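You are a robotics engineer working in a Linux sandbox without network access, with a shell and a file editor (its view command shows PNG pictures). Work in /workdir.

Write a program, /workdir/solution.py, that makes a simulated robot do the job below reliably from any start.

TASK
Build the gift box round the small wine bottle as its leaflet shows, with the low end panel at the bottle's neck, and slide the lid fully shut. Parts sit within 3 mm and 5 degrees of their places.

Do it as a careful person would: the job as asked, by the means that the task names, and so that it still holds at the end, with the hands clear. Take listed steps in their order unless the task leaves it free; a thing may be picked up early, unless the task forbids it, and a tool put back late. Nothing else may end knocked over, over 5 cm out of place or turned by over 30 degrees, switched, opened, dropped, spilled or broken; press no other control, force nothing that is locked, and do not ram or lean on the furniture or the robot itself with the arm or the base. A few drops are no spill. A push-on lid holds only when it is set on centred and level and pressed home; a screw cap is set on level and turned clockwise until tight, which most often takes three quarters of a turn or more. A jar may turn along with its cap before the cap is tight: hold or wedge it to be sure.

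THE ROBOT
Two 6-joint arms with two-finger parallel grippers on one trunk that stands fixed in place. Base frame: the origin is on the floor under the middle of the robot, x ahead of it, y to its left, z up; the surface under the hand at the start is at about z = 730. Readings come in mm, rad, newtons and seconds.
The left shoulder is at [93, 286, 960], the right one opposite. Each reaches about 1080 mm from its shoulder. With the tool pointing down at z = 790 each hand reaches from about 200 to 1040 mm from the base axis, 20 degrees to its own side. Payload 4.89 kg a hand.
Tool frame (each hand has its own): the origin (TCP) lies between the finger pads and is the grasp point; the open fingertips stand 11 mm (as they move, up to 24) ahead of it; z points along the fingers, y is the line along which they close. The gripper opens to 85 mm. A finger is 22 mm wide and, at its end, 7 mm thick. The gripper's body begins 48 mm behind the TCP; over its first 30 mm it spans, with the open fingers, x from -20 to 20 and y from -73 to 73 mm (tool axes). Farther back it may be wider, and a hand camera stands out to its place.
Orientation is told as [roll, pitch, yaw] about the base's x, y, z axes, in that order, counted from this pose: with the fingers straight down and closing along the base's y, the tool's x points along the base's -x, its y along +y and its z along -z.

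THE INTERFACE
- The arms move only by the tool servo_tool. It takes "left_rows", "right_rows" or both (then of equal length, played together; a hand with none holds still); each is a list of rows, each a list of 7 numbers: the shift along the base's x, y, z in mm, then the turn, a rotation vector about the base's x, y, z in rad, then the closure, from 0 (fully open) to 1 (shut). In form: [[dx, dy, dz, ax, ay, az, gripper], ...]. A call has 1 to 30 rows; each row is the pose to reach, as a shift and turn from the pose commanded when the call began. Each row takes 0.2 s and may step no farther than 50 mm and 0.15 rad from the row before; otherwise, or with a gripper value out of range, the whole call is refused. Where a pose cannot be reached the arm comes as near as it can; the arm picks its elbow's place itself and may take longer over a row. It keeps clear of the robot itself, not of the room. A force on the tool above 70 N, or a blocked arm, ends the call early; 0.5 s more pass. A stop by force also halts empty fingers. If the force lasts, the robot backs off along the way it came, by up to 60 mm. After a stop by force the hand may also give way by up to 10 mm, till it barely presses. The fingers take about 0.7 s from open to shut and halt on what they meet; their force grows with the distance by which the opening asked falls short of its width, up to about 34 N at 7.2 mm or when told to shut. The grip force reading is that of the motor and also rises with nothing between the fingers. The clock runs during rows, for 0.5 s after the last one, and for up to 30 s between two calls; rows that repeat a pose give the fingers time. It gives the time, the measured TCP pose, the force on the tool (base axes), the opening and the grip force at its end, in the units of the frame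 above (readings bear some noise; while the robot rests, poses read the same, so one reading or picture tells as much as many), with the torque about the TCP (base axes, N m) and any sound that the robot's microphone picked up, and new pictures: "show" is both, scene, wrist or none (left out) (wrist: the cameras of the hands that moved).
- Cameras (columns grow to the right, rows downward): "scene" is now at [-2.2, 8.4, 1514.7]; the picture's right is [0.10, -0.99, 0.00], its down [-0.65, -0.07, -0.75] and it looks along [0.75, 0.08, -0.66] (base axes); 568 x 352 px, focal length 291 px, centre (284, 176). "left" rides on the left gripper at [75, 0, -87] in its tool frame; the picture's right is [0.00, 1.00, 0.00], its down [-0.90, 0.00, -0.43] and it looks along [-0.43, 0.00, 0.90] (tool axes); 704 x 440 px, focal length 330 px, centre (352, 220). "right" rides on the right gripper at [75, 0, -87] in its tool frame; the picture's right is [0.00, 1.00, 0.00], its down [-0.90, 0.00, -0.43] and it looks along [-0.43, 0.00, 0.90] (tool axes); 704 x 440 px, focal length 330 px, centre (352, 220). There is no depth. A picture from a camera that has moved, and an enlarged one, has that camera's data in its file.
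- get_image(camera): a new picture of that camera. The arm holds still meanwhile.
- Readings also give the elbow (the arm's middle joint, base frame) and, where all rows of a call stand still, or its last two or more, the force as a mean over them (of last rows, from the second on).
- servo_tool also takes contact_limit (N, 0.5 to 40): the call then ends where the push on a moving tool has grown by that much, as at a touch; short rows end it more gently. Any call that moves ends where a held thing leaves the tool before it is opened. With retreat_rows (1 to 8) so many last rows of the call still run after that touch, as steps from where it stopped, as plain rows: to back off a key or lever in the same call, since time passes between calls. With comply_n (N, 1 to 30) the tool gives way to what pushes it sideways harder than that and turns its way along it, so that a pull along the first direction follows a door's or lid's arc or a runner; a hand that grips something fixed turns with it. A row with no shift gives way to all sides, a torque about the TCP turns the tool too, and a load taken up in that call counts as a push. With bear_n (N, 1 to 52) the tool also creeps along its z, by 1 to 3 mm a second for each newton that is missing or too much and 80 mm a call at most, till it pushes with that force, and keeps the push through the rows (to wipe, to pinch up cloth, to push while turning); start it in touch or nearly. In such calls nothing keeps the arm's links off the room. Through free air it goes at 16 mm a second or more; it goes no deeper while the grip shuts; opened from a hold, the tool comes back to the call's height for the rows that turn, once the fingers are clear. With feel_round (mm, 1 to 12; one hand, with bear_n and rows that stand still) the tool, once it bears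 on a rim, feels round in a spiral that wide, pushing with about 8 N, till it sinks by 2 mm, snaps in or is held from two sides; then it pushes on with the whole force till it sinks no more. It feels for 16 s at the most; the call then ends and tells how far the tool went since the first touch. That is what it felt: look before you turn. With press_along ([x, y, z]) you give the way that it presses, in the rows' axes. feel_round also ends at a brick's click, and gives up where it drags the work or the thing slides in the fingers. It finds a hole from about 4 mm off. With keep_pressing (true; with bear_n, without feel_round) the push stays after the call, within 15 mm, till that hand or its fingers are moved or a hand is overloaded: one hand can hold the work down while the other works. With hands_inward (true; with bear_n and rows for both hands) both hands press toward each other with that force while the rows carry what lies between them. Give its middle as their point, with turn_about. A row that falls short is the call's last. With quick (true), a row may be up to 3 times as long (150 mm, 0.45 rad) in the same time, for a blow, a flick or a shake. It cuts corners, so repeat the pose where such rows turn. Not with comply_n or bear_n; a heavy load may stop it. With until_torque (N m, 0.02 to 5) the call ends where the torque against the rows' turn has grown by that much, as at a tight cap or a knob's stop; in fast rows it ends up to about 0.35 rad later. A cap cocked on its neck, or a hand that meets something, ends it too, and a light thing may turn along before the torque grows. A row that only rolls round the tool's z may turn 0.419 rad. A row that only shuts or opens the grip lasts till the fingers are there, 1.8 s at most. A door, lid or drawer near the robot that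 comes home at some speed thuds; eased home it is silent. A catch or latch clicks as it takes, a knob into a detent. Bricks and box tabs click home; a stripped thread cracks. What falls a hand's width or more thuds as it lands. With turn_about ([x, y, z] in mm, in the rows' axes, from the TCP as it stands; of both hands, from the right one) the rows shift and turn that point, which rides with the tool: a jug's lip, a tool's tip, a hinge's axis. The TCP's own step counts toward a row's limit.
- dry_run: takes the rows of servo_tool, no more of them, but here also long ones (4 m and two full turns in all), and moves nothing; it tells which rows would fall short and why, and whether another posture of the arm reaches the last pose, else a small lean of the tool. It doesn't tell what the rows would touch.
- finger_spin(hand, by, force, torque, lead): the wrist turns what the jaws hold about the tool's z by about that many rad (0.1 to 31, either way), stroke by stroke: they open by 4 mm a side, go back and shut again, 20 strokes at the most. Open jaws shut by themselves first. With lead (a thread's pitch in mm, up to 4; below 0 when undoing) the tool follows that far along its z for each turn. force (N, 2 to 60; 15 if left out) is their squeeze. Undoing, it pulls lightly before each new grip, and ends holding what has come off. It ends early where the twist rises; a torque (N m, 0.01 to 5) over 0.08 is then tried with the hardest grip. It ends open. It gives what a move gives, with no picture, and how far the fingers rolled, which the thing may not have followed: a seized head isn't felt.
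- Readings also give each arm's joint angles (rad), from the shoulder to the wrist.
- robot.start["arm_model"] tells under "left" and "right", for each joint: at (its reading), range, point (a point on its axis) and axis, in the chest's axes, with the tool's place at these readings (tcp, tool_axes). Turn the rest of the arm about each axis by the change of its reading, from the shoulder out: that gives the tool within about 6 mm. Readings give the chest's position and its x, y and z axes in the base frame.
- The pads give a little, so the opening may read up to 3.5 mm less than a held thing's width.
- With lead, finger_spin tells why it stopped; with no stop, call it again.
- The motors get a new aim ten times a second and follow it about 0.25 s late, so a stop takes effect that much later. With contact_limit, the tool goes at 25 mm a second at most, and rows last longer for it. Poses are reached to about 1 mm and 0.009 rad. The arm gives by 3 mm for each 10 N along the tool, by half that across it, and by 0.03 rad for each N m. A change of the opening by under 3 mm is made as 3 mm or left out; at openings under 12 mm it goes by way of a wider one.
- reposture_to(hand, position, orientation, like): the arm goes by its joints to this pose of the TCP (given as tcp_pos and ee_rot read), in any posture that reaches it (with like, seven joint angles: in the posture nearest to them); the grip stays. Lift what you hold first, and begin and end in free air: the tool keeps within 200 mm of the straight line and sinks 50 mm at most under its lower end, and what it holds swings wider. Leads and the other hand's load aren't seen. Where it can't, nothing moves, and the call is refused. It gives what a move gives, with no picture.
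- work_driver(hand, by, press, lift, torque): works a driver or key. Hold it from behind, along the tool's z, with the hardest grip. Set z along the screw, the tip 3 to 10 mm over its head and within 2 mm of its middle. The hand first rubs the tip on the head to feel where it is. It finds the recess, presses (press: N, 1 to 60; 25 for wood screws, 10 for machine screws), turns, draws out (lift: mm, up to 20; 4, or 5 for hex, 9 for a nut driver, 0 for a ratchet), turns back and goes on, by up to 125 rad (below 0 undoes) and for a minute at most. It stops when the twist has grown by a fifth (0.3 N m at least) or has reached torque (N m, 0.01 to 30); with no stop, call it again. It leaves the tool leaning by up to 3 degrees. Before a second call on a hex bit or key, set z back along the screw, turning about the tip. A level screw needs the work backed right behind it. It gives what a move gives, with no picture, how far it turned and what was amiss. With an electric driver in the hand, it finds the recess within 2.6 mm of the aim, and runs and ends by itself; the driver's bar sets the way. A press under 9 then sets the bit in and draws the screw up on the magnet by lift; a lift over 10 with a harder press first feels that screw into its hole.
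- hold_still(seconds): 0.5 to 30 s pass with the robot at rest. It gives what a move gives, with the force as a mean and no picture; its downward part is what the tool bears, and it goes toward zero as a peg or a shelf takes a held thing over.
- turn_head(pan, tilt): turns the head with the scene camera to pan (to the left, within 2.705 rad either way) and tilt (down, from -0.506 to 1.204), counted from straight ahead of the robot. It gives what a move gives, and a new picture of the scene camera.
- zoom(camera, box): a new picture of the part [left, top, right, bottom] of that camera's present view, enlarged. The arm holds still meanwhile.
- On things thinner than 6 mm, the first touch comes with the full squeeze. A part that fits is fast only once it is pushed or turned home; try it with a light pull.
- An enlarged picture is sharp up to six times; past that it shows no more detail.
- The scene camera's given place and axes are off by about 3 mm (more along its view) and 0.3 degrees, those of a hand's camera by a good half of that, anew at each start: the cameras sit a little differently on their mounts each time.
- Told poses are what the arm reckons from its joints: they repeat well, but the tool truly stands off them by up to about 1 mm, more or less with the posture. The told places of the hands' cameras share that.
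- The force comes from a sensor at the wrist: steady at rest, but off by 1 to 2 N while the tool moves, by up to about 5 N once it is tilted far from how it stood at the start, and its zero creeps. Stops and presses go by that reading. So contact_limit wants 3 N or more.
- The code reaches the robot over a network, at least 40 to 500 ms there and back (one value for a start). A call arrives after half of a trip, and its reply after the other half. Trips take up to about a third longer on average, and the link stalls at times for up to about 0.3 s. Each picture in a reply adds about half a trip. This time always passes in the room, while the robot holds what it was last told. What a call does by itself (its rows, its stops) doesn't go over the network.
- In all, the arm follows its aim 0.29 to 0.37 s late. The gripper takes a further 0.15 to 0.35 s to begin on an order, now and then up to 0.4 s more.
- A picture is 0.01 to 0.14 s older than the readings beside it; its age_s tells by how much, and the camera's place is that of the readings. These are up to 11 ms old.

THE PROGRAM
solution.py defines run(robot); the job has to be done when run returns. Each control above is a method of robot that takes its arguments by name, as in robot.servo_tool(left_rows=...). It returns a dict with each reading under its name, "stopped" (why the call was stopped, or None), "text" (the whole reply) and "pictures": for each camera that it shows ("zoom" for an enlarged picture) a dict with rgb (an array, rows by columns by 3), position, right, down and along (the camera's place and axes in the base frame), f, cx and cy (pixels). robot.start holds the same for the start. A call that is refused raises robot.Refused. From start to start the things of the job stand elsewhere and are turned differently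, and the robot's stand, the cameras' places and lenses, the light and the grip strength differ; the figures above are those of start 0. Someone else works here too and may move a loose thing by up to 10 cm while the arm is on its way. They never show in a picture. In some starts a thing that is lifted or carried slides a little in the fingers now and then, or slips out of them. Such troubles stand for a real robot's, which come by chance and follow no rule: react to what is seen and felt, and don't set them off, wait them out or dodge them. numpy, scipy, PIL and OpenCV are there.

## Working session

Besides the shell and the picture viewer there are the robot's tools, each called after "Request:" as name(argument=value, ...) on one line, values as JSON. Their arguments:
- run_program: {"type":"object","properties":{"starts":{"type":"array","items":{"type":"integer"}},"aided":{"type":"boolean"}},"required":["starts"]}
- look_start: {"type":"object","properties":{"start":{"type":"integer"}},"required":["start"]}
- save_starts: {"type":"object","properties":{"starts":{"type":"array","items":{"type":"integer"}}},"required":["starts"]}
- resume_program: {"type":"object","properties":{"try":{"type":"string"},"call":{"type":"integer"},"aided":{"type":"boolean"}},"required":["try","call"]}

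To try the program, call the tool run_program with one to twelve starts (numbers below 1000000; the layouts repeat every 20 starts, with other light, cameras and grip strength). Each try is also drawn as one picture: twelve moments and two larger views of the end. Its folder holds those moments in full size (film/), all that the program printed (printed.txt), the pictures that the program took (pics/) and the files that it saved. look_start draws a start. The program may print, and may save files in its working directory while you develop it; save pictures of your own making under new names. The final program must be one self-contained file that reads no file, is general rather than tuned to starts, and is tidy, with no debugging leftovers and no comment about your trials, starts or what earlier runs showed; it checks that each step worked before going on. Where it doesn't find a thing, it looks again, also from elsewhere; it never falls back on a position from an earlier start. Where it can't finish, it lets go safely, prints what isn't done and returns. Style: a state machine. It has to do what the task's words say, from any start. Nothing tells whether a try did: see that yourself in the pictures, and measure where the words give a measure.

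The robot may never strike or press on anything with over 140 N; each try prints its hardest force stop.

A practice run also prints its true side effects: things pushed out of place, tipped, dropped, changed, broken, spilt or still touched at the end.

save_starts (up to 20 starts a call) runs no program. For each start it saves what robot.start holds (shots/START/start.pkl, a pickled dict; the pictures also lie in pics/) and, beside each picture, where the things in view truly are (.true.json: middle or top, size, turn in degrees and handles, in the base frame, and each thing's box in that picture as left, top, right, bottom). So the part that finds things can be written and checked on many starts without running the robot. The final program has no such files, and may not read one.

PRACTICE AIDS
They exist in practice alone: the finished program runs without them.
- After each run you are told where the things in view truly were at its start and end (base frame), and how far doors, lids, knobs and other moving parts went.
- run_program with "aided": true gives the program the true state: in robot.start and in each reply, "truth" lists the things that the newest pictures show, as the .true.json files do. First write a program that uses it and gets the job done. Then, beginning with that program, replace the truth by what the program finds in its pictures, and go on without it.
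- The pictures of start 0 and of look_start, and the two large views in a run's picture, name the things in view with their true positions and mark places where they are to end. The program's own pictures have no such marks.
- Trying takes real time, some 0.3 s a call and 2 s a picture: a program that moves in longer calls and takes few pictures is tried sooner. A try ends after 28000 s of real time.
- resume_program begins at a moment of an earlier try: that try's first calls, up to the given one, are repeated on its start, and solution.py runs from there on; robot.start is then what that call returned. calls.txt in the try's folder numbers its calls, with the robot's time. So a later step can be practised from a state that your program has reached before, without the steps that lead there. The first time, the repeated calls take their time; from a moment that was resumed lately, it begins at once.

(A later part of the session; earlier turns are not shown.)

```bash
cd /workdir/dev; wc -l src/*.py; cat build.sh; cat src/a_geometry.py src/b_models.py
```

```text
  170 src/a_geometry.py
  266 src/b_models.py
  235 src/c_vision.py
  236 src/d_arm.py
  234 src/e_bench.py
  268 src/f_planner.py
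  450 src/g_job.py
  144 src/i_finder.py
 2003 total
#!/bin/bash
cd /workdir/dev/src; cat a_*.py b_*.py c_*.py d_*.py i_*.py e_*.py f_*.py g_*.py > /workdir/dev/core.py
"""Builds the wine gift box round its bottle, in the order of the leaflet, and slides the lid shut.

Every thing has a model made of boxes and edges. The edges are fitted to the pictures to tell
where it is; the boxes tell what hides it and what a hand would run into. Lengths are in mm,
angles in degrees unless they are named as rad, poses are 4 x 4 matrices in the base frame.
"""
import contextlib
import functools
import itertools
from dataclasses import dataclass

import cv2
import numpy as np
from scipy.spatial.transform import Rotation

X, Y, Z = np.eye(3)
QUARTER_TURNS = np.rint(Rotation.create_group('O').as_matrix())


# ---------------------------------------------------------------------------- poses and boxes

def frame(at=(0, 0, 0), turn=(0, 0, 0)):
    """The pose at a point, turned by a rotation vector in degrees."""
    pose = np.eye(4)
    pose[:3, :3] = Rotation.from_rotvec(np.radians(turn)).as_matrix()
    pose[:3, 3] = at
    return pose


def level(x, y, z, yaw=0.0):
    return frame((x, y, z), yaw * Z)


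def from_axes(x, y, z, at):
    return np.vstack([np.column_stack([x, y, z, at]), [0, 0, 0, 1]])


def inverse(pose):
    return np.linalg.inv(pose)


def shifted(pose, by):
    return frame(by) @ pose


def backed(pose, by):
    """A tool pose drawn back along its fingers."""
    return pose @ frame(-by * Z)


def placed(pose, points):
    return np.asarray(points, float) @ pose[:3, :3].T + pose[:3, 3]


def unit(vectors):
    vectors = np.asarray(vectors, float)
    return vectors / np.maximum(np.linalg.norm(vectors, axis=-1, keepdims=True), 1e-9)


def cross(a, b):
    """The cross product of two single vectors, much faster than numpy's."""
    return np.array([a[1] * b[2] - a[2] * b[1], a[2] * b[0] - a[0] * b[2], a[0] * b[1] - a[1] * b[0]])


def turn_between(start, end):
    """The rotation vector, in degrees and base axes, that turns one pose into the other."""
    return np.degrees(Rotation.from_matrix(end[:3, :3] @ start[:3, :3].T).as_rotvec())


def apart(start, end):
    """Distance and angle between two poses."""
    return np.linalg.norm(end[:3, 3] - start[:3, 3]), np.linalg.norm(turn_between(start, end))


def is_near(first, second, distance, angle):
    return np.all(np.less(apart(first, second), (distance, angle)))


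def angle_between(a, b):
    return np.degrees(np.arccos(np.clip(unit(a) @ unit(b), -1, 1)))


def heading(direction):
    return np.degrees(np.arctan2(direction[1], direction[0]))


def blend(start, end, share, extra_turns=0):
    """A pose on the way between two others; the turn about the vertical may go the long way."""
    whole = Rotation.from_matrix(end[:3, :3] @ start[:3, :3].T)
    quat = whole.as_quat(canonical=True)
    twist = np.degrees(2 * np.arctan2(quat[2], quat[3]))
    swing = turn_between(start, frame(turn=-twist * Z) @ end)
    pose = frame(turn=share * (twist + 360 * extra_turns) * Z) @ frame(turn=share * swing) @ start
    pose[:3, 3] = start[:3, 3] + share * (end[:3, 3] - start[:3, 3])
    return pose


def grid(*ranges):
    """All combinations of some ranges; each is 0 or (from, to, step)."""
    axes = [np.arange(r[0], r[1] + r[2] / 2, r[2]) if r else [0.0] for r in ranges]
    return np.array(list(itertools.product(*axes)))


def boxes(*spans):
    """Boxes from (x0, x1, y0, y1, z0, z1). Each is five rows: its axes, middle and half size."""
    spans = np.reshape(spans, (-1, 3, 2)).astype(float)
    axes = np.tile(np.eye(3), (len(spans), 1, 1))
    half = np.abs(spans[..., 1] - spans[..., 0]) / 2
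    return np.concatenate([axes, spans.mean(2)[:, None], half[:, None]], 1)


def beam(start, end, across, width, depth):
    """A box from one point to another, `width` wide along the direction `across`."""
    start, end = np.asarray(start, float), np.asarray(end, float)
    along = unit(end - start)
    third = unit(cross(along, across))
    half = np.array([np.linalg.norm(end - start), width, depth]) / 2
    return np.array([[along, cross(third, along), third, (start + end) / 2, half]])


def placed_boxes(pose, group):
    moved = group.copy()
    moved[:, :4] = group[:, :4] @ pose[:3, :3].T
    moved[:, 3] += pose[:3, 3]
    return moved


def grown(group, by):
    bigger = group.copy()
    bigger[:, 4] += by
    return bigger


def corners(group):
    signs = np.array(list(itertools.product((-1, 1), repeat=3)))
    return group[:, None, 3] + (signs * group[:, None, 4]) @ group[:, :3]


def clearance(first, second):
    """The least gap between two groups of boxes, by separating axes; at most 60."""
    span = [np.einsum('nij,ni->nj', np.abs(g[:, :3]), g[:, 4]) for g in (first, second)]
    rough = np.abs(first[:, None, 3] - second[None, :, 3]) - span[0][:, None] - span[1][None]
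    near = np.nonzero(rough.max(2) < 60)
    if not len(near[0]):
        return 60.0
    a, b = first[near[0]], second[near[1]]
    crossed = np.cross(a[:, :3, None], b[:, None, :3]).reshape(-1, 9, 3)
    axes = np.concatenate([a[:, :3], b[:, :3], unit(crossed)], 1)
    gaps = np.abs(np.einsum('nkj,nj->nk', axes, b[:, 3] - a[:, 3]))
    for g in (a, b):
        gaps -= np.einsum('nki,ni->nk', np.abs(axes @ g[:, :3].transpose(0, 2, 1)), g[:, 4])
    gaps[:, 6:][np.linalg.norm(crossed, axis=2) < 1e-3] = -np.inf
    return min(60.0, gaps.max(1).min())


def first_hits(eye, points, group):
    """What share of its way from the eye to each point a ray goes before it enters one of the boxes."""
    origin = np.einsum('mij,mj->mi', group[:, :3], eye - group[:, 3])
    rays = np.einsum('mij,nj->nmi', group[:, :3], points - eye)
    rays[np.abs(rays) < 1e-9] = 1e-9
    half = group[:, 4] - 0.4
    low, high = (-half - origin) / rays, (half - origin) / rays
    enters, leaves = np.minimum(low, high).max(2), np.maximum(low, high).min(2)
    return np.where((enters < leaves) & (enters > 0), enters, np.inf).min(1)


def hidden(eye, points, group):
    return first_hits(eye, points, group) < 0.998


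# ---------------------------------------------------------------------------- models of the things

def edge(start, end, normal_a, normal_b):
    """Marks along an edge. Each is four rows: point, direction, the normals of its two faces.

    Long edges are marked more thinly, so that they don't outvote the short ones.
    """
    length = np.linalg.norm(end - start)
    count = int(1.8 * np.sqrt(length))
    points = start + np.outer((np.arange(count) + 0.5) / count, end - start)
    return np.array([[point, (end - start) / length, normal_a, normal_b] for point in points])


def prism(outline, low, high, axes=(X, Y, Z)):
    """Marks on the outer edges of a counter-clockwise outline drawn out along the third axis."""
    ring = np.array(outline, float) @ np.array(axes[:2])
    up = axes[2]
    sides = unit(np.roll(ring, -1, 0) - ring)
    normal = np.cross(axes[0], axes[1])
    outward = np.cross(sides, normal)
    marks = []
    for k, (point, following) in enumerate(zip(ring, np.roll(ring, -1, 0))):
        marks.append(edge(point + low * up, following + low * up, outward[k], -up))
        marks.append(edge(point + high * up, following + high * up, outward[k], up))
        if np.cross(sides[k - 1], sides[k]) @ normal > 0.6:
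            marks.append(edge(point + low * up, point + high * up, outward[k - 1], outward[k]))
    return np.concatenate(marks)


def block(x0, x1, y0, y1, z0, z1):
    return prism([(x0, y0), (x1, y0), (x1, y1), (x0, y1)], z0, z1)


def rim(x, y, half_x, half_y):
    """Marks round a rectangle that is seen from above at z = 0."""
    marks = block(x - half_x, x + half_x, y - half_y, y + half_y, -10, 0)
    marks = marks[marks[:, 0, 2] == 0]
    marks[:, 2:] = Z
    return marks


class Shape:
    """A solid: `solids` are its boxes, of which `trim` are walnut, and `marks` lie on its edges."""

    def __init__(self, spans, marks=None, trim=()):
        self.solids, self.trim = boxes(*spans, *trim), boxes(*trim)
        self.marks = np.concatenate((marks or [block(*span) for span in spans]) + [block(*span) for span in trim])
        self.corners = corners(self.solids).reshape(-1, 3)
        self.middle = (self.corners.min(0) + self.corners.max(0)) / 2

    def marks_for(self, eye):
        """The marks that are turned to an eye, given in the shape's own frame."""
        sight = unit(eye - self.marks[:, 0])
        facing = np.einsum('nkj,nj->nk', self.marks[:, 2:], sight)
        outline = (facing.max(1) > 0.02) & (facing.min(1) <= 0.02)
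        return self.marks[outline | (facing.min(1) > 0.15)]


class BottleShape(Shape):
    """A solid of revolution about z, whose outline depends on where it is seen from.

    To an eye close by, the glass mirrors too much to show a true outline.
    """
    PROFILE = np.array([(0, 26), (107, 26), (142, 13), (157, 13), (158, 13.3), (196, 13.3)])

    def __init__(self):
        spans = [(-a, a, -b, b, 0, 107) for a, b in ((26, 3), (3, 26), (23, 12), (12, 23), (18.5, 18.5))]
        spans += [(-13, 13, -13, 13, 107, 126)] + [(-a, a, -b, b, 126, 196) for a, b in ((12, 5), (5, 12), (9, 9))]
        rings = []
        for radius, z, end in ((25.3, 0.3, -Z), (13.3, 158, None), (13.3, 196, Z)):
            for angle in np.radians(np.arange(0, 360, 8)):
                out = np.cos(angle) * X + np.sin(angle) * Y
                rings.append([[radius * out + z * Z, np.cross(Z, out), out, out if end is None else end]])
        super().__init__(spans, rings)

    def marks_for(self, eye):
        if np.linalg.norm(eye - self.middle) < 140:
            return self.marks[:0]
        z = np.append(np.arange(4.0, 158, 6.0), np.arange(159.0, 196, 3.0))
        radius = np.interp(z, *self.PROFILE.T)
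        slope = (np.interp(z + 2, *self.PROFILE.T) - np.interp(z - 2, *self.PROFILE.T)) / 4
        cosine = (radius + slope * (eye[2] - z)) / np.hypot(eye[0], eye[1])
        z, radius, slope, cosine = (v[np.abs(cosine) < 0.95] for v in (z, radius, slope, cosine))
        marks = [super().marks_for(eye)]
        for side in (-1, 1):
            angle = np.arctan2(eye[1], eye[0]) + side * np.arccos(cosine)
            out = np.outer(np.cos(angle), X) + np.outer(np.sin(angle), Y)
            points = radius[:, None] * out + np.outer(z, Z)
            marks.append(np.stack([points, unit(slope[:, None] * out + Z), out, out], 1))
        return np.concatenate(marks)


def cradle_shape(half, height, radius):
    """A plate whose notch is an arc round the bottle's axis, which lies 40 above its foot."""
    limit = np.arccos((40 - height) / radius)
    arc = [(radius * np.sin(a), 40 - radius * np.cos(a)) for a in np.linspace(limit, -limit, 8)]
    outline = [(-half, 0), (half, 0), (half, height), *arc, (-half, height)]
    spans = [(-half, half, -4, 4, 0, 40 - radius)]
    spans += [(s * arc[0][0], s * half, -4, 4, 0, height) for s in (-1, 1)]
    spans += [(s * arc[2][0], s * half, -4, 4, 0, arc[2][1]) for s in (-1, 1)]
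    return Shape(spans, [prism(outline, -4, 4, (X, Z, Y))])


def post_shape():
    """Grooves run down the +x and +y faces; z = 0 is the shoulder above the tenon."""
    outline = [(-9, -9), (9, -9), (9, -3.3), (4.7, -3.3), (4.7, 3.3), (9, 3.3), (9, 9),
               (3.3, 9), (3.3, 4.7), (-3.3, 4.7), (-3.3, 9), (-9, 9)]
    tenon = (-6, 6, -6, 6, -7.5, 0)
    spans = [(-9, 4.7, -9, 4.7, 0, 76), (0, 9, -9, -3.3, 0, 76), (-9, -3.3, 0, 9, 0, 76),
             (3.3, 9, 3.3, 9, 0, 76), tenon]
    below = block(-6, 6, -6, 6, -7, 0)
    return Shape(spans, [prism(outline, 0, 76), below[below[:, 0, 2] < 0]])


def end_panel_shape(height, *trim):
    """A plate whose lowest 2 mm are tapered, which alone tells which way up a plain one lies."""
    taper = [[(s * (45.8 + 0.6 * z), t * (1.8 + 0.6 * z), z), unit((0.6 * s, 0.6 * t, 1)), s * X, t * Y]
             for s in (-1, 1) for t in (-1, 1) for z in np.linspace(0.4, 1.0, 4)]
    spans = [(-47, 47, -3, 3, 2, height), (-45.8, 45.8, -1.8, 1.8, 0, 2)]
    return Shape(spans, [block(-47, 47, -3, 3, 0, height), taper], trim)


def lid_shape():
    """The tapered nose is at -x and the handle at +x; z = 0 is the underside."""
    outline = [(-111, -40.5), (-107, -42.5), (111, -42.5), (111, 42.5), (-107, 42.5), (-111, 40.5)]
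    plate = prism(outline, 0, 6)
    nose = plate[:, 0, 0] < -110
    plate[nose, 0, 2] = 1.2 + 0.6 * plate[nose, 0, 2]
    return Shape([(-111, 111, -42.5, 42.5, 0, 6)], [plate], [(95, 110, -25.5, 25.5, 6, 21.5)])


@dataclass(frozen=True, eq=False)
class Kind:
    """A sort of part.

    spots:      for each of its materials, points inside it that show this material
    material:   what it is made of apart from its trim, if that is the same all over
    sites:      where fingers can take it, best first: the axis along which they close, the box between them
    twins:      turns about z that leave it as it was
    lookalikes: turns about z that change it only a little
    entries:    how far before its seat it meets the box, each time anew
    pauses:     how far before its seat it is looked at again
    way_out:    the floor's direction from which it comes
    play:       how far it may lie off its seat: along the floor's y, upward, and as a lean
    joint:      what holds it in the box
    sag:        how far its weight may tilt it against the pads
    """
    name: str
    shape: Shape
    spots: dict
    material: str
    sites: tuple
    twins: tuple = (0,)
    lookalikes: tuple = ()
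    entries: tuple = (7.5,)
    pauses: tuple = ()
    way_out: tuple = (0, 0, 1)
    play: tuple = (0.4, 3.0, 1.5)
    joint: str = 'cradles'
    sag: float = 0.25

    def flips(self):
        """The distinct quarter turns about its middle after which it fills much the same room."""
        size, middle, flips = np.ptp(self.shape.corners, axis=0), self.shape.middle, []
        for turn in QUARTER_TURNS:
            flip = from_axes(*turn, middle) @ frame(-middle)
            known = any(is_near(flip, other @ level(0, 0, 0, twin), 1, 1) for other in flips for twin in self.twins)
            if not known and np.allclose(np.abs(turn) @ size, size, atol=8):
                flips.append(flip)
        return flips


def panel_kind(name, shape, half, height, face, twins):
    sites = [(1, (x - 11, x + 11, *face, height - 18, height)) for x in (0, -half / 2, half / 2)]
    sites += [(2, (x - 11, x + 11, -3, 3, 0, height)) for x in (0, -half / 2, half / 2)]
    spots = {'pine': grid((3 - half, half - 3, (half - 3) / 4), 0, (3, height - 3, (height - 6) / 4))}
    return Kind(name, shape, spots, 'pine', tuple(sites), twins, entries=(76.0,), pauses=(80.0,), joint='grooves')


def cradle_kind(name, half, height, radius, sites):
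    points = grid((2.5 - half, half - 2.5, (half - 2.5) / 4), 0, (2.5, height - 2.5, (height - 5) / 4))
    spots = {'cherry': points[np.linalg.norm(points - 40 * Z, axis=1) > radius + 2]}
    return Kind(name, cradle_shape(half, height, radius), spots, 'cherry', sites, (0, 180),
                play=(0.4, 3.0, 3.0), joint='socket')


# Plates have x along their length, y across their faces and z = 0 at their lower edge.
POST = Kind('corner post', post_shape(), {'walnut': grid((-5, 5, 10), (-5, 5, 10), (-3, 73, 9.5))}, 'walnut',
            tuple((axis, (-9, 9, -9, 9, z, z + 30)) for z in (46, 23) for axis in (0, 1)),
            lookalikes=(90, 180, 270), play=(0.4, 3.0, 3.0), joint='socket')
FOOT_CRADLE = cradle_kind('foot cradle', 35, 27, 26.4,
                          ((0, (-35, 35, -4, 4, 11, 27)), (0, (-35, 35, -4, 4, 0, 16)),
                           (1, (9, 31, -4, 4, 10, 21)), (1, (-31, -9, -4, 4, 10, 21))))
NECK_CRADLE = cradle_kind('neck cradle', 22, 37, 13.4, ((1, (-11, 11, -4, 4, 11, 29)), (0, (-22, 22, -4, 4, 15, 37))))
BOTTLE = Kind('bottle', BottleShape(),
              {'capsule': grid((-6, 6, 12), (-6, 6, 12), (163, 191, 7)),
               'glass': grid((-12, 12, 24), (-12, 12, 24), (8, 116, 18))}, None,
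              ((0, (-26, 26, -9, 9, 67, 89)), (0, (-26, 26, -9, 9, 82, 104))), tuple(range(0, 360, 10)),
              entries=(10.0,), play=(3.0, 3.0, 1.5))
RAILS = [(-98.6, 98.6, 3, 13, 71, 76), (-98.6, 98.6, 3, 13, 58.7, 64.7)]
SIDE_PANEL = panel_kind('side panel', Shape([(-103, 103, -3, 3, 0, 76)], trim=RAILS), 103, 76, (-3, 13), (0,))
TALL_PANEL = panel_kind('tall end panel', end_panel_shape(76, (-42.5, 42.5, -4, 4, 70.7, 76)),
                        47, 76, (-4, 4), (0, 180))
LOW_PANEL = panel_kind('low end panel', end_panel_shape(64), 47, 64, (-3, 3), (0, 180))
LID = Kind('lid', lid_shape(), {'pine': grid((-106, 90, 28), (-38, 38, 19), (3, 3, 1))}, 'pine',
           ((0, (94.5, 110.5, -11, 11, 7, 22)),),
           entries=(222.0, 204.0, 6.0), pauses=(180.0, 100.0, 25.0), way_out=(0, -1, 0), play=(3.0, 0.2, 0.1),
           joint='rails', sag=0.5)

# The box floor has z = 0 at its top and the bottle's foot towards +y.
FLOOR = Shape([(-67, 67, -123, 123, -14, 0)],
              [rim(0, 0, 67, 123), rim(0, 60, 35.2, 4.2), rim(0, -72, 22.2, 4.2)]
              + [rim(x, y, 6.2, 6.2) for x in (-52, 52) for y in (-108, 108)])

# The leaflet's steps, each with its part's seat in the floor's frame.
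STEPS = [(POST, level(52, 108, 0, 180)), (POST, level(52, -108, 0, 90)),
         (POST, level(-52, 108, 0, -90)), (POST, level(-52, -108, 0, 0)),
         (FOOT_CRADLE, level(0, 60, -7.7)), (NECK_CRADLE, level(0, -72, -7.7)),
         (BOTTLE, frame((0, 98, 32), 90 * X)),
         (SIDE_PANEL, level(52, 0, 0, 90)), (SIDE_PANEL, level(-52, 0, 0, -90)),
         (TALL_PANEL, level(0, 108, 0)), (LOW_PANEL, level(0, -108, 0)),
         (LID, level(0, -6, 64.8, -90))]

# The kit's frame is that of the floor as it is laid out on the board.
TABLE_HEIGHT, TABLE_TOP, BOARD_TOP = 730.0, -26.0, -14.0
BOARD = Shape([(-170, 140, -440, 440, TABLE_TOP, BOARD_TOP)])
RACK_SPANS = [(-148, -112, -395, -185, BOARD_TOP, 0), (-135, -84, 177, 423, BOARD_TOP, -1),
              (-84, 75, 177, 423, BOARD_TOP, 11)]
RACKS = Shape(RACK_SPANS + [(-56, 16, -385, -190, BOARD_TOP, 2)], [block(*span) for span in RACK_SPANS])
PINE_RACKS = [0, 3]
TABLE_AND_LEAFLETS = np.concatenate([boxes((-900, 900, -1200, 1200, -90, TABLE_TOP)),
                                     beam((161, 0, -28), (307, 0, 237), Y, 880, 8)])
RACKED = [(POST, level(-130, y, 0, yaw)) for y, yaw in ((-215, 0), (-265, -90), (-315, -90), (-365, 180))]
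RACKED += [(NECK_CRADLE, level(-115, 236, -9, -90)), (SIDE_PANEL, level(50, 300, -9, -90)),
           (SIDE_PANEL, level(-5, 300, -9, -90)), (TALL_PANEL, level(-60, 236, -9, -90)),
           (LOW_PANEL, level(-60, 364, -9, -90)), (LID, level(-20, -286, 2, -90))]


class Body:
    """A shape at the pose where it is believed to be, with its material if that is the same all over."""

    def __init__(self, shape, pose, material=None):
        self.shape, self.pose, self.material = shape, pose, material

    @property
    def solids(self):
        return placed_boxes(self.pose, self.shape.solids)

    @property
    def middle(self):
        return placed(self.pose, self.shape.middle)

    @property
    def corners(self):
        return placed(self.pose, self.shape.corners)


class Part(Body):
    """A part of the kit; `step` is the number of the step that built it in, if one has."""

    def __init__(self, kind, pose):
        super().__init__(kind.shape, pose, kind.material)
        self.kind, self.step = kind, None
```

```bash
cd /workdir/dev; cat src/c_vision.py src/d_arm.py
```

```text
# ---------------------------------------------------------------------------- fitting models to pictures

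EDGE_CONTRAST = 0.025
GAMMA = 2.2

# For each material: the logarithms of red and of blue over green, how far they may stray,
# and the least and greatest logarithm of green.
MATERIALS = {'teal': (-0.36, 0.03, 0.2, 3.0, 6.0), 'pine': (0.18, -0.29, 0.19, 3.3, 6.0),
             'walnut': (0.3, -0.25, 0.25, 0.0, 4.55), 'cherry': (0.5, -0.39, 0.26, 2.0, 4.9),
             'capsule': (1.3, 0.2, 0.8, 0.0, 5.0), 'glass': (0.0, -0.05, 0.35, 0.0, 4.0)}
FLOOR_TINT = np.array([1.14, 1.0, 0.765])


def likeness(colours, material):
    """For each colour, from 0 to 1, how well it suits a material; in a glare, red can rise no more."""
    red, blue, stray, darkest, brightest = MATERIALS[material]
    logs = np.log(colours + 5)
    green = logs[..., 1]
    glare = np.clip((colours[..., 1] - 210) / 45, 0, 1)
    off = np.hypot(logs[..., 0] - green - red * (1 - glare), logs[..., 2] - green - blue * (1 - 0.1 * glare))
    shade = np.minimum(green - darkest, brightest - green)
    return np.clip(np.minimum(3 * (1.15 - off / stray), 1 + 4 * shade), 0, 1)


class View:
    """A picture with its camera's pose, and the boxes of the robot that stood in it."""

    def __init__(self, picture, pose, gains, robot_solids):
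        self.pose = pose
        light = (picture['rgb'] * gains ** (1 - (picture['rgb'] / 255) ** 6)).astype(np.float32) ** GAMMA
        self.image = cv2.GaussianBlur(light, (0, 0), 0.8) ** (1 / GAMMA)
        self.size = np.array(self.image.shape[1::-1])
        self.focal = picture['f']
        self.centre = np.array([picture['cx'], picture['cy']]) - 0.5
        self.robot_solids = robot_solids

    @property
    def eye(self):
        return self.pose[:3, 3]

    def project(self, points):
        local = (points - self.eye) @ self.pose[:3, :3]
        return self.centre + self.focal * local[..., :2] / np.maximum(local[..., 2:], 1e-3)

    def rays(self, pixels):
        """The directions through some pixels, each 1 long in the camera's depth."""
        return (pixels - self.centre) / self.focal @ self.pose[:3, :2].T + self.pose[:3, 2]

    def shows(self, points, solids):
        """Which points lie in the picture and are hidden neither by the boxes nor by the robot."""
        pixels = self.project(points)
        seen = ((pixels > 4) & (pixels < self.size - 5)).all(-1)
        seen[seen] = ~hidden(self.eye, points[seen], np.concatenate([solids, self.robot_solids]))
        return seen

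    def sample(self, pixels):
        pixels = pixels.astype(np.float32)
        return cv2.remap(self.image, pixels[..., 0], pixels[..., 1], cv2.INTER_LINEAR,
                         borderMode=cv2.BORDER_REPLICATE)

    def read(self, values, points):
        """Looks up a map of the picture's size where the points appear; 0 outside it."""
        pixels = np.rint(self.project(points)).astype(int)
        inside = ((pixels >= 0) & (pixels < self.size)).all(-1)
        pixels[~inside] = 0
        return values[pixels[..., 1], pixels[..., 0]] * inside

    def edge_maps(self, blur):
        """For eight directions across an edge, how clear such an edge is near each pixel."""
        brightness = np.linalg.norm(self.image, axis=2) + 60
        down, right = np.gradient(self.image, axis=(0, 1))
        changes = [np.linalg.norm(right * np.cos(a) + down * np.sin(a), axis=2) / brightness
                   for a in np.arange(8) * np.pi / 8]
        maps = [np.clip((changes[k] - changes[k - 4] - EDGE_CONTRAST / 2) / 0.05, 0, 1) for k in range(8)]
        disc = cv2.getStructuringElement(cv2.MORPH_ELLIPSE, (2 * int(blur / 2) + 1,) * 2)
        return [cv2.GaussianBlur(cv2.dilate(merit.astype(np.float32), disc), (0, 0), blur) for merit in maps]


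class Trace:
    """The edges of one body as they should appear in one view, and what the picture has there."""

    def __init__(self, view, body, solids):
        self.view, self.body = view, body
        marks = body.shape.marks_for(placed(inverse(body.pose), view.eye))
        points = placed(body.pose, marks[:, 0])
        ahead = view.project(points + 0.5 * marks[:, 1] @ body.pose[:3, :3].T)
        pixels = view.project(points)
        keep = view.shows(points, solids)
        depth = np.linalg.norm(points - view.eye, axis=1)
        keep &= np.linalg.norm(ahead - pixels, axis=1) > 0.1 * view.focal / depth
        self.points, self.pixels = marks[keep, 0], pixels[keep]
        self.along = unit(ahead - pixels)[keep]
        self.across = self.along[:, ::-1] * (-1, 1)
        inside = view.project(points - 0.5 * marks[:, 2:].sum(1) @ body.pose[:3, :3].T) - pixels
        self.across[np.einsum('nj,nj->n', inside[keep], self.across) < 0] *= -1
        within = marks[keep, None, 0] - 0.1 * marks[keep, None, 2:].sum(2) - body.shape.trim[:, 3]
        self.on_trim = (np.abs(within) < body.shape.trim[:, 4]).all(2).any(1)
        self.scale = view.focal / np.linalg.norm(body.middle - view.eye)
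        self.found = self.strength = None

    def __len__(self):
        return len(self.points)

    def contrast(self, reach):
        """Across each mark, from -reach to reach pixels: the change of light, the relative change
        of colour, and how well the colour a little farther in suits the body."""
        steps = np.arange(-reach - 1, reach + 4)
        line = self.pixels[:, None] + steps[:, None] * self.across[:, None]
        colours = sum(self.view.sample(line + k * self.along[:, None]) for k in (-1.5, 0, 1.5)) / 3
        before, after = colours[:, :-4], colours[:, 2:-2]
        change = np.linalg.norm(after ** GAMMA - before ** GAMMA, axis=2)
        relative = np.linalg.norm(after - before, axis=2) / 2 / (np.linalg.norm(colours[:, 1:-3], axis=2) + 60)
        suits = likeness(colours, self.body.material) if self.body.material else np.ones(line.shape[:2])
        suits[self.on_trim] = likeness(colours[self.on_trim], 'walnut')
        return change, relative, np.maximum(suits[:, 3:-1], suits[:, 4:]).clip(0.25)

    def match(self, reach):
        """Finds for each mark the most telling edge within reach."""
        change, relative, suits = self.contrast(reach + 1)
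        before, here, after, relative = change[:, :-2], change[:, 1:-1], change[:, 2:], relative[:, 1:-1]
        steps = np.arange(-reach, reach + 1)
        peaks = ((here >= before) & (here > after) & (relative > EDGE_CONTRAST)) * suits[:, 1:-1]
        merit = peaks * np.minimum(relative, 0.15) * np.exp(-(steps / (reach + 0.5)) ** 2)
        best = (np.arange(len(self)), merit.argmax(1))
        bend = np.minimum(before[best] - 2 * here[best] + after[best], -1e-9)
        offset = steps[best[1]] + np.clip((before[best] - after[best]) / (2 * bend), -1, 1)
        self.found = self.pixels + offset[:, None] * self.across
        self.strength = peaks[best] * np.minimum(relative[best] / 0.08, 1)

    def misses(self):
        pixels = self.view.project(placed(self.body.pose, self.points))
        return np.einsum('nj,nj->n', self.found - pixels, self.across)

    def slopes(self, freedom):
        """Pixels across each edge for each of the six motions of a freedom."""
        points = placed(self.body.pose, self.points)
        axes = self.view.pose[:3, :3]
        local = (points - self.view.eye) @ axes
        depth_part = -np.einsum('nj,nj->n', self.across, local[:, :2] / local[:, 2:])
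        pull = self.view.focal / local[:, 2:] * np.column_stack([self.across, depth_part]) @ axes.T
        result = np.zeros((len(self), 6))
        for mover, sign in ((self.body, 1), (self.view, -1)):
            if mover in freedom.pivots:
                pivot = freedom.pivots[mover] @ freedom.motion
                result[:, :3] += sign * pull @ pivot[:3, :3]
                result[:, 3:] += sign * np.radians(np.cross(points - pivot[:3, 3], pull) @ pivot[:3, :3])
        return result


class Freedom:
    """Lets bodies or cameras shift and turn together, each way by about its spread.

    The six motions are counted in the pivot's axes; without a pivot, in each mover's own.
    """

    def __init__(self, movers, spread, pivot=None):
        self.pivots = {mover: mover.pose if pivot is None else pivot for mover in movers}
        self.starts = {mover: mover.pose for mover in movers}
        self.spread = np.maximum(spread, 1e-3)
        self.value = np.zeros(6)

    @property
    def motion(self):
        return frame(self.value[:3], self.value[3:])

    def add(self, change):
        self.value = self.value + change
        for mover, pivot in self.pivots.items():
            mover.pose = pivot @ self.motion @ inverse(pivot) @ self.starts[mover]


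def traces_of(views, bodies, scenery):
    solids = np.concatenate([body.solids for body in dict.fromkeys([*bodies, *scenery])])
    traces = [Trace(view, body, solids) for view in views for body in bodies]
    return [trace for trace in traces if len(trace)]


def scores(traces, freedom, changes, slack):
    """How well the edges would lie on contrast after each change, give or take `slack` mm."""
    total = np.zeros(len(changes))
    for trace in traces:
        moves = changes @ trace.slopes(freedom).T
        reach = int(min(np.abs(moves).max(), 90)) + 2
        _, relative, suits = trace.contrast(reach)
        merit = suits * np.clip((relative - EDGE_CONTRAST / 2) / 0.06, 0, 1)
        blur = max(0.7, slack * trace.scale)
        merit = cv2.GaussianBlur(merit, (int(6 * blur) | 1, 1), blur)
        index = np.clip(np.rint(moves).astype(int) + reach, 0, 2 * reach)
        total += merit[np.arange(len(trace)), index].sum(1)
    return total


def search(views, bodies, scenery, freedom, changes, slack=0.7):
    """Moves a freedom to the best of many trial changes, as a start for `fit`.

    Where the pictures leave a doubt, things are taken to have stayed in place.
    """
    total = scores(traces_of(views, bodies, scenery), freedom, changes, slack)
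    total += 3 * np.exp(-np.sum((freedom.value + changes) ** 2, 1) / 8)
    freedom.add(changes[total.argmax()])


def fit(views, bodies, scenery, freedoms, reaches=(6, 4, 2, 2)):
    """Moves the freedoms till the bodies' edges lie on those of the pictures.

    Blur makes a body look a little fatter or thinner all round; that much is left out.
    """
    weight = np.concatenate([1 / freedom.spread ** 2 for freedom in freedoms])
    for reach in reaches:
        traces = traces_of(views, bodies, scenery)
        for trace in traces:
            trace.match(reach)
        for _ in range(3):
            normal = np.diag(weight)
            pull = -weight * np.concatenate([freedom.value for freedom in freedoms])
            for trace in traces:
                misses = trace.misses()
                trust = trace.strength / (1 + (misses / (0.3 * reach)) ** 2)
                slopes = np.hstack([trace.slopes(freedom) for freedom in freedoms])
                weighted = slopes.T * trust - np.outer(trust @ slopes, trust) / (trust.sum() + 8)
                normal = normal + weighted @ slopes
                pull = pull + weighted @ misses
            for freedom, change in zip(freedoms, np.linalg.solve(normal, pull).reshape(-1, 6)):
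                freedom.add(change)


def confirmations(views, bodies, scenery):
    """For each mark on the bodies' visible edges, from 0 to 1, how clearly the pictures confirm it."""
    values = [np.zeros(0)]
    for trace in traces_of(views, bodies, scenery):
        trace.match(2)
        values.append(trace.strength * (np.abs(trace.misses()) < max(1.3, 0.45 * trace.scale)))
    return np.concatenate(values)


# ---------------------------------------------------------------------------- the arms and cameras

FULL_OPENING = 85.0
TOOL_DOWN = np.diag([-1.0, 1.0, -1.0, 1.0])
HAND_CAMERA = frame((75, 0, -87), -25.5 * Y) @ frame(turn=90 * Z)


class Setback(Exception):
    """A step went wrong; the message tells how."""


def told_pose(picture):
    pose = from_axes(*(picture[key] for key in ('right', 'down', 'along', 'position')))
    pose[:3, :3] = Rotation.from_matrix(pose[:3, :3]).as_matrix()
    return pose


def fingertip(opening):
    """How far ahead of the TCP the fingertips stand; they swing on links of 57 mm."""
    return 24 - 57.15 + np.sqrt(57.15 ** 2 - (opening / 2 - 6.2) ** 2)


@functools.lru_cache(None)
def finger_solids(opening):
    tip, inner = fingertip(opening), opening / 2
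    spans = []
    for s in (-1, 1):
        spans += [(-11, 11, s * inner, s * (inner + 7), tip - 38, tip),
                  (-7.5, 7.5, s * (inner + 7), s * (inner + 14), tip - 42, tip - 7)]
    return boxes(*spans)


@functools.lru_cache(None)
def palm_solids(opening):
    """Finger links, gripper body, camera and the box opposite the camera, in the tool frame."""
    tip, inner = fingertip(opening), opening / 2
    swing = 0.57 - np.arcsin((inner - 6.2) / 57.15)
    links = [((inner + 12, tip - 38), (inner + 27, tip - 57), 28), ((inner + 8, tip - 43), (13, -84), 39),
             ((inner + 23, tip - 52), (31 + 33 * np.cos(swing), -95 + 32 * np.sin(swing)), 28)]
    group = [boxes((-20, 20, -30, 30, -80, -48), (-20, 20, -64, 64, -96, -64), (-38, 38, -40, 40, -200, -76),
                   (62, 100, -16, 16, -122, -81), (-57, -30, -25, 25, -130, -78))]
    for s, (start, end, width) in itertools.product((-1, 1), links):
        group.append(beam((0, s * start[0], start[1]), (0, s * end[0], end[1]), X, width, 13))
    return np.concatenate(group)


@dataclass
class Posture:
    """How much reach an arm has left, how far its wrist is spun, and the beams along its links."""
    spare_reach: float
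    spin: float
    beams: list

    def links(self):
        return np.concatenate([beam(start, end, across, size, size) for start, end, across, size in self.beams])


class Arm:
    """One arm: its kinematics, its latest readings, what it holds and the rows that move it."""

    def __init__(self, robot, name):
        self.robot, self.name = robot, name
        self.side = 1 if name == 'left' else -1
        model = robot.start['arm_model'][name]
        points, axes = np.array(model['point']), np.array(model['axis'])
        self.base = points[0] + robot.start['chest position']
        self.upper = np.linalg.norm(cross(points[3] - points[1], axes[1]))
        self.fore = np.linalg.norm(cross(points[4] - points[3], axes[1]))
        self.offset = (points[5] - points[0]) @ axes[1]
        self.wrist = abs((points[6] - points[5]) @ axes[5])
        self.hand = abs((np.array(model['tcp']) - points[5]) @ axes[6])
        self.spin_limit = np.degrees(model['range'][6][1]) - 5
        self.load = self.hold = None
        self.bias, self.sightings = np.zeros(3), 0
        self.read(robot.start)
        self.sight(robot.start['pictures'][name])
        self.aim, self.checks = self.pose, 3
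        self.asked = FULL_OPENING if self.opening > 80 else 0.0

    def read(self, reply):
        turn = Rotation.from_euler('xyz', reply[self.name + '_ee_rot']).as_rotvec(degrees=True)
        self.reading = frame(reply[self.name + '_tcp_pos'], turn) @ TOOL_DOWN
        self.opening = float(np.clip(reply[self.name + '_opening'], 0, FULL_OPENING))
        self.believe(shifted(self.reading, self.bias))

    def sight(self, picture):
        """Takes the tool's pose from that of its camera, which is steadier than the readings."""
        self.believe(told_pose(picture) @ inverse(HAND_CAMERA))
        self.sightings += 1
        self.bias = self.bias + (self.pose[:3, 3] - self.reading[:3, 3] - self.bias) / self.sightings

    def believe(self, pose):
        self.pose = pose
        if self.load:
            self.load.pose = pose @ self.hold

    def carry(self, part):
        """From now on the part rides with the tool as it stands; None for an empty hand."""
        self.load = part
        self.hold = inverse(self.pose) @ part.pose if part else None

    def check_aim(self):
        """In free air the tool stands at its aim, give or take; the mean of such checks tells the aim."""
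        self.checks += 1
        self.aim = blend(self.aim, self.pose, 1 / self.checks)

    def upward_force(self):
        reply = self.robot.hold_still(seconds=0.8)
        return reply[self.name + '_ft_force'][2]

    def posture(self, pose):
        """The elbow-up posture for a tool pose; None if it is out of reach or near a lock."""
        tool = pose[:3, 2]
        centre = pose[:3, 3] - self.hand * tool
        out = (centre - self.base)[:2]
        if np.linalg.norm(out) < 300:
            return None
        bearing = np.arctan2(out[1], out[0]) - np.arcsin(self.offset / np.linalg.norm(out))
        ahead = np.cos(bearing) * X + np.sin(bearing) * Y
        aside = cross(Z, ahead)
        link = cross(tool, aside)
        if np.linalg.norm(link) < 0.35:
            return None
        link = unit(link)
        knuckle = centre - self.wrist * link
        root = knuckle - self.offset * aside
        reach = np.linalg.norm(root - self.base)
        spare = self.upper + self.fore - reach
        spin = np.degrees(np.arctan2(cross(link, pose[:3, 0]) @ tool, -link @ pose[:3, 0]))
        if spare < 6 or abs(spin) > self.spin_limit:
            return None
        line = (root - self.base) / reach
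        foot = (reach ** 2 + self.upper ** 2 - self.fore ** 2) / (2 * reach)
        elbow = self.base + foot * line + np.sqrt(self.upper ** 2 - foot ** 2) * cross(line, aside)
        inward = np.sign(self.offset) * aside
        return Posture(spare, spin, [
            (centre - 60 * tool, centre + 60 * tool, link, 84), (knuckle - 60 * link, centre, aside, 84),
            (root - 60 * inward, knuckle, link, 84), (elbow, root, aside, 90),
            (elbow - 45 * inward, elbow + 205 * inward, line, 120),
            (self.base + 138 * inward, elbow + 138 * inward, aside, 130)])

    @property
    def solids(self):
        """The boxes of the arm and hand as they stand."""
        hand = np.concatenate([finger_solids(round(self.opening)), palm_solids(round(self.opening))])
        posture = self.posture(self.pose)
        return np.concatenate([placed_boxes(self.pose, hand)] + ([posture.links] if posture else []))

    def follow(self, poses, **options):
        """Runs through poses, one for each row; tells why it stopped, if it did.

        Rows count from the aim: the pose last asked for, which the tool only comes near to.
        After a stop the aim is known only roughly.
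        """
        closure = 1 - self.asked / FULL_OPENING
        for first in range(0, len(poses), 29):
            chunk = poses[first:first + 29]
            rows = [[*(pose[:3, 3] - self.aim[:3, 3]), *np.radians(turn_between(self.aim, pose)), closure]
                    for pose in chunk + chunk[-1:]]
            reply = self.robot.servo_tool(**{self.name + '_rows': np.array(rows).tolist()}, show='none', **options)
            self.read(reply)
            stopped = reply['stopped'] or (None if is_near(self.pose, chunk[-1], 10, 5) else 'the arm fell short')
            if stopped:
                self.aim, self.checks = self.pose, 0
                return stopped
            self.aim = chunk[-1]
        if not options and np.linalg.norm(rows[-1][:3]) > 20:
            self.check_aim()
        return None

    def line(self, goal, step=30.0, **options):
        return self.follow(between(self.aim, goal, step), **options)

    def set_opening(self, opening):
        self.asked = float(np.clip(opening, 0, FULL_OPENING))
        self.follow([self.aim] * 2)


def between(start, end, step=30.0, extra_turns=0):
    """Poses on a straight line, at most `step` mm and 7 degrees apart; the last is the end."""
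    turned = sum(apart(blend(start, end, k / 4, extra_turns), blend(start, end, (k + 1) / 4, extra_turns))[1]
                 for k in range(4))
    count = int(max(apart(start, end)[0] / step, turned / min(7.0, step)) - 0.01) + 1
    return [blend(start, end, k / count, extra_turns) for k in range(1, count + 1)]


class Cameras:
    """Takes pictures and corrects their told poses by what calibration has found."""

    def __init__(self, robot, arms):
        self.robot, self.arms = robot, arms
        names = ['scene'] + [arm.name for arm in arms]
        self.mounts = {name: np.eye(4) for name in names}
        self.gains = {name: np.ones(3) for name in names}
        self.whole = {name: self.view(name, robot.start['pictures'][name]) for name in names}

    def view(self, name, picture):
        robot_solids = grown(np.concatenate([arm.solids for arm in self.arms]), 2.0)
        return View(picture, told_pose(picture) @ self.mounts[name], self.gains[name], robot_solids)

    def balance(self, name, views, floor):
        """Takes the colour cast out of a camera's pictures, by the pine of the floor in the first."""
        points = placed(floor.pose, list(itertools.product(range(-40, 41, 10), range(-50, 41, 10), (0,))))
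        colour = np.median(views[0].sample(views[0].project(points)[None])[0], 0)
        gains = np.clip(FLOOR_TINT * colour[1] / colour, 0.85, 1.18)
        self.gains[name] = self.gains[name] * gains
        for view in views:
            view.image *= gains

    def hand(self, arm):
        picture = self.robot.get_image(camera=arm.name)['pictures'][arm.name]
        arm.sight(picture)
        return self.view(arm.name, picture)

    def turn_head(self, pan, tilt):
        self.whole['scene'] = self.view('scene', self.robot.turn_head(pan=pan, tilt=tilt)['pictures']['scene'])
        return self.whole['scene']

    def zoom(self, name, points):
        """The part of a camera's view that shows these points, enlarged."""
        if name != 'scene':
            self.whole[name].pose = self.arms[name == 'right'].pose @ HAND_CAMERA
        size, pixels = self.whole[name].size, self.whole[name].project(points)
        low, high = pixels.min(0) - 4, pixels.max(0) + 4
        extent = size * np.clip(np.max((high - low) / size), 1 / 6, 1)
        corner = np.clip((low + high - extent) / 2, 0, size - extent)
        box = [int(value) for value in (*corner, *(corner + extent))]
        return self.view(name, self.robot.zoom(camera=name, box=box)['pictures']['zoom'])

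    def all_round(self, arm, points):
        """Pictures of some points from the hand that is near them, the head and the other hand."""
        others = [other.name for other in self.arms if other is not arm and not other.load]
        return [self.hand(arm)] + [self.zoom(name, points) for name in ('scene', *others)]
```

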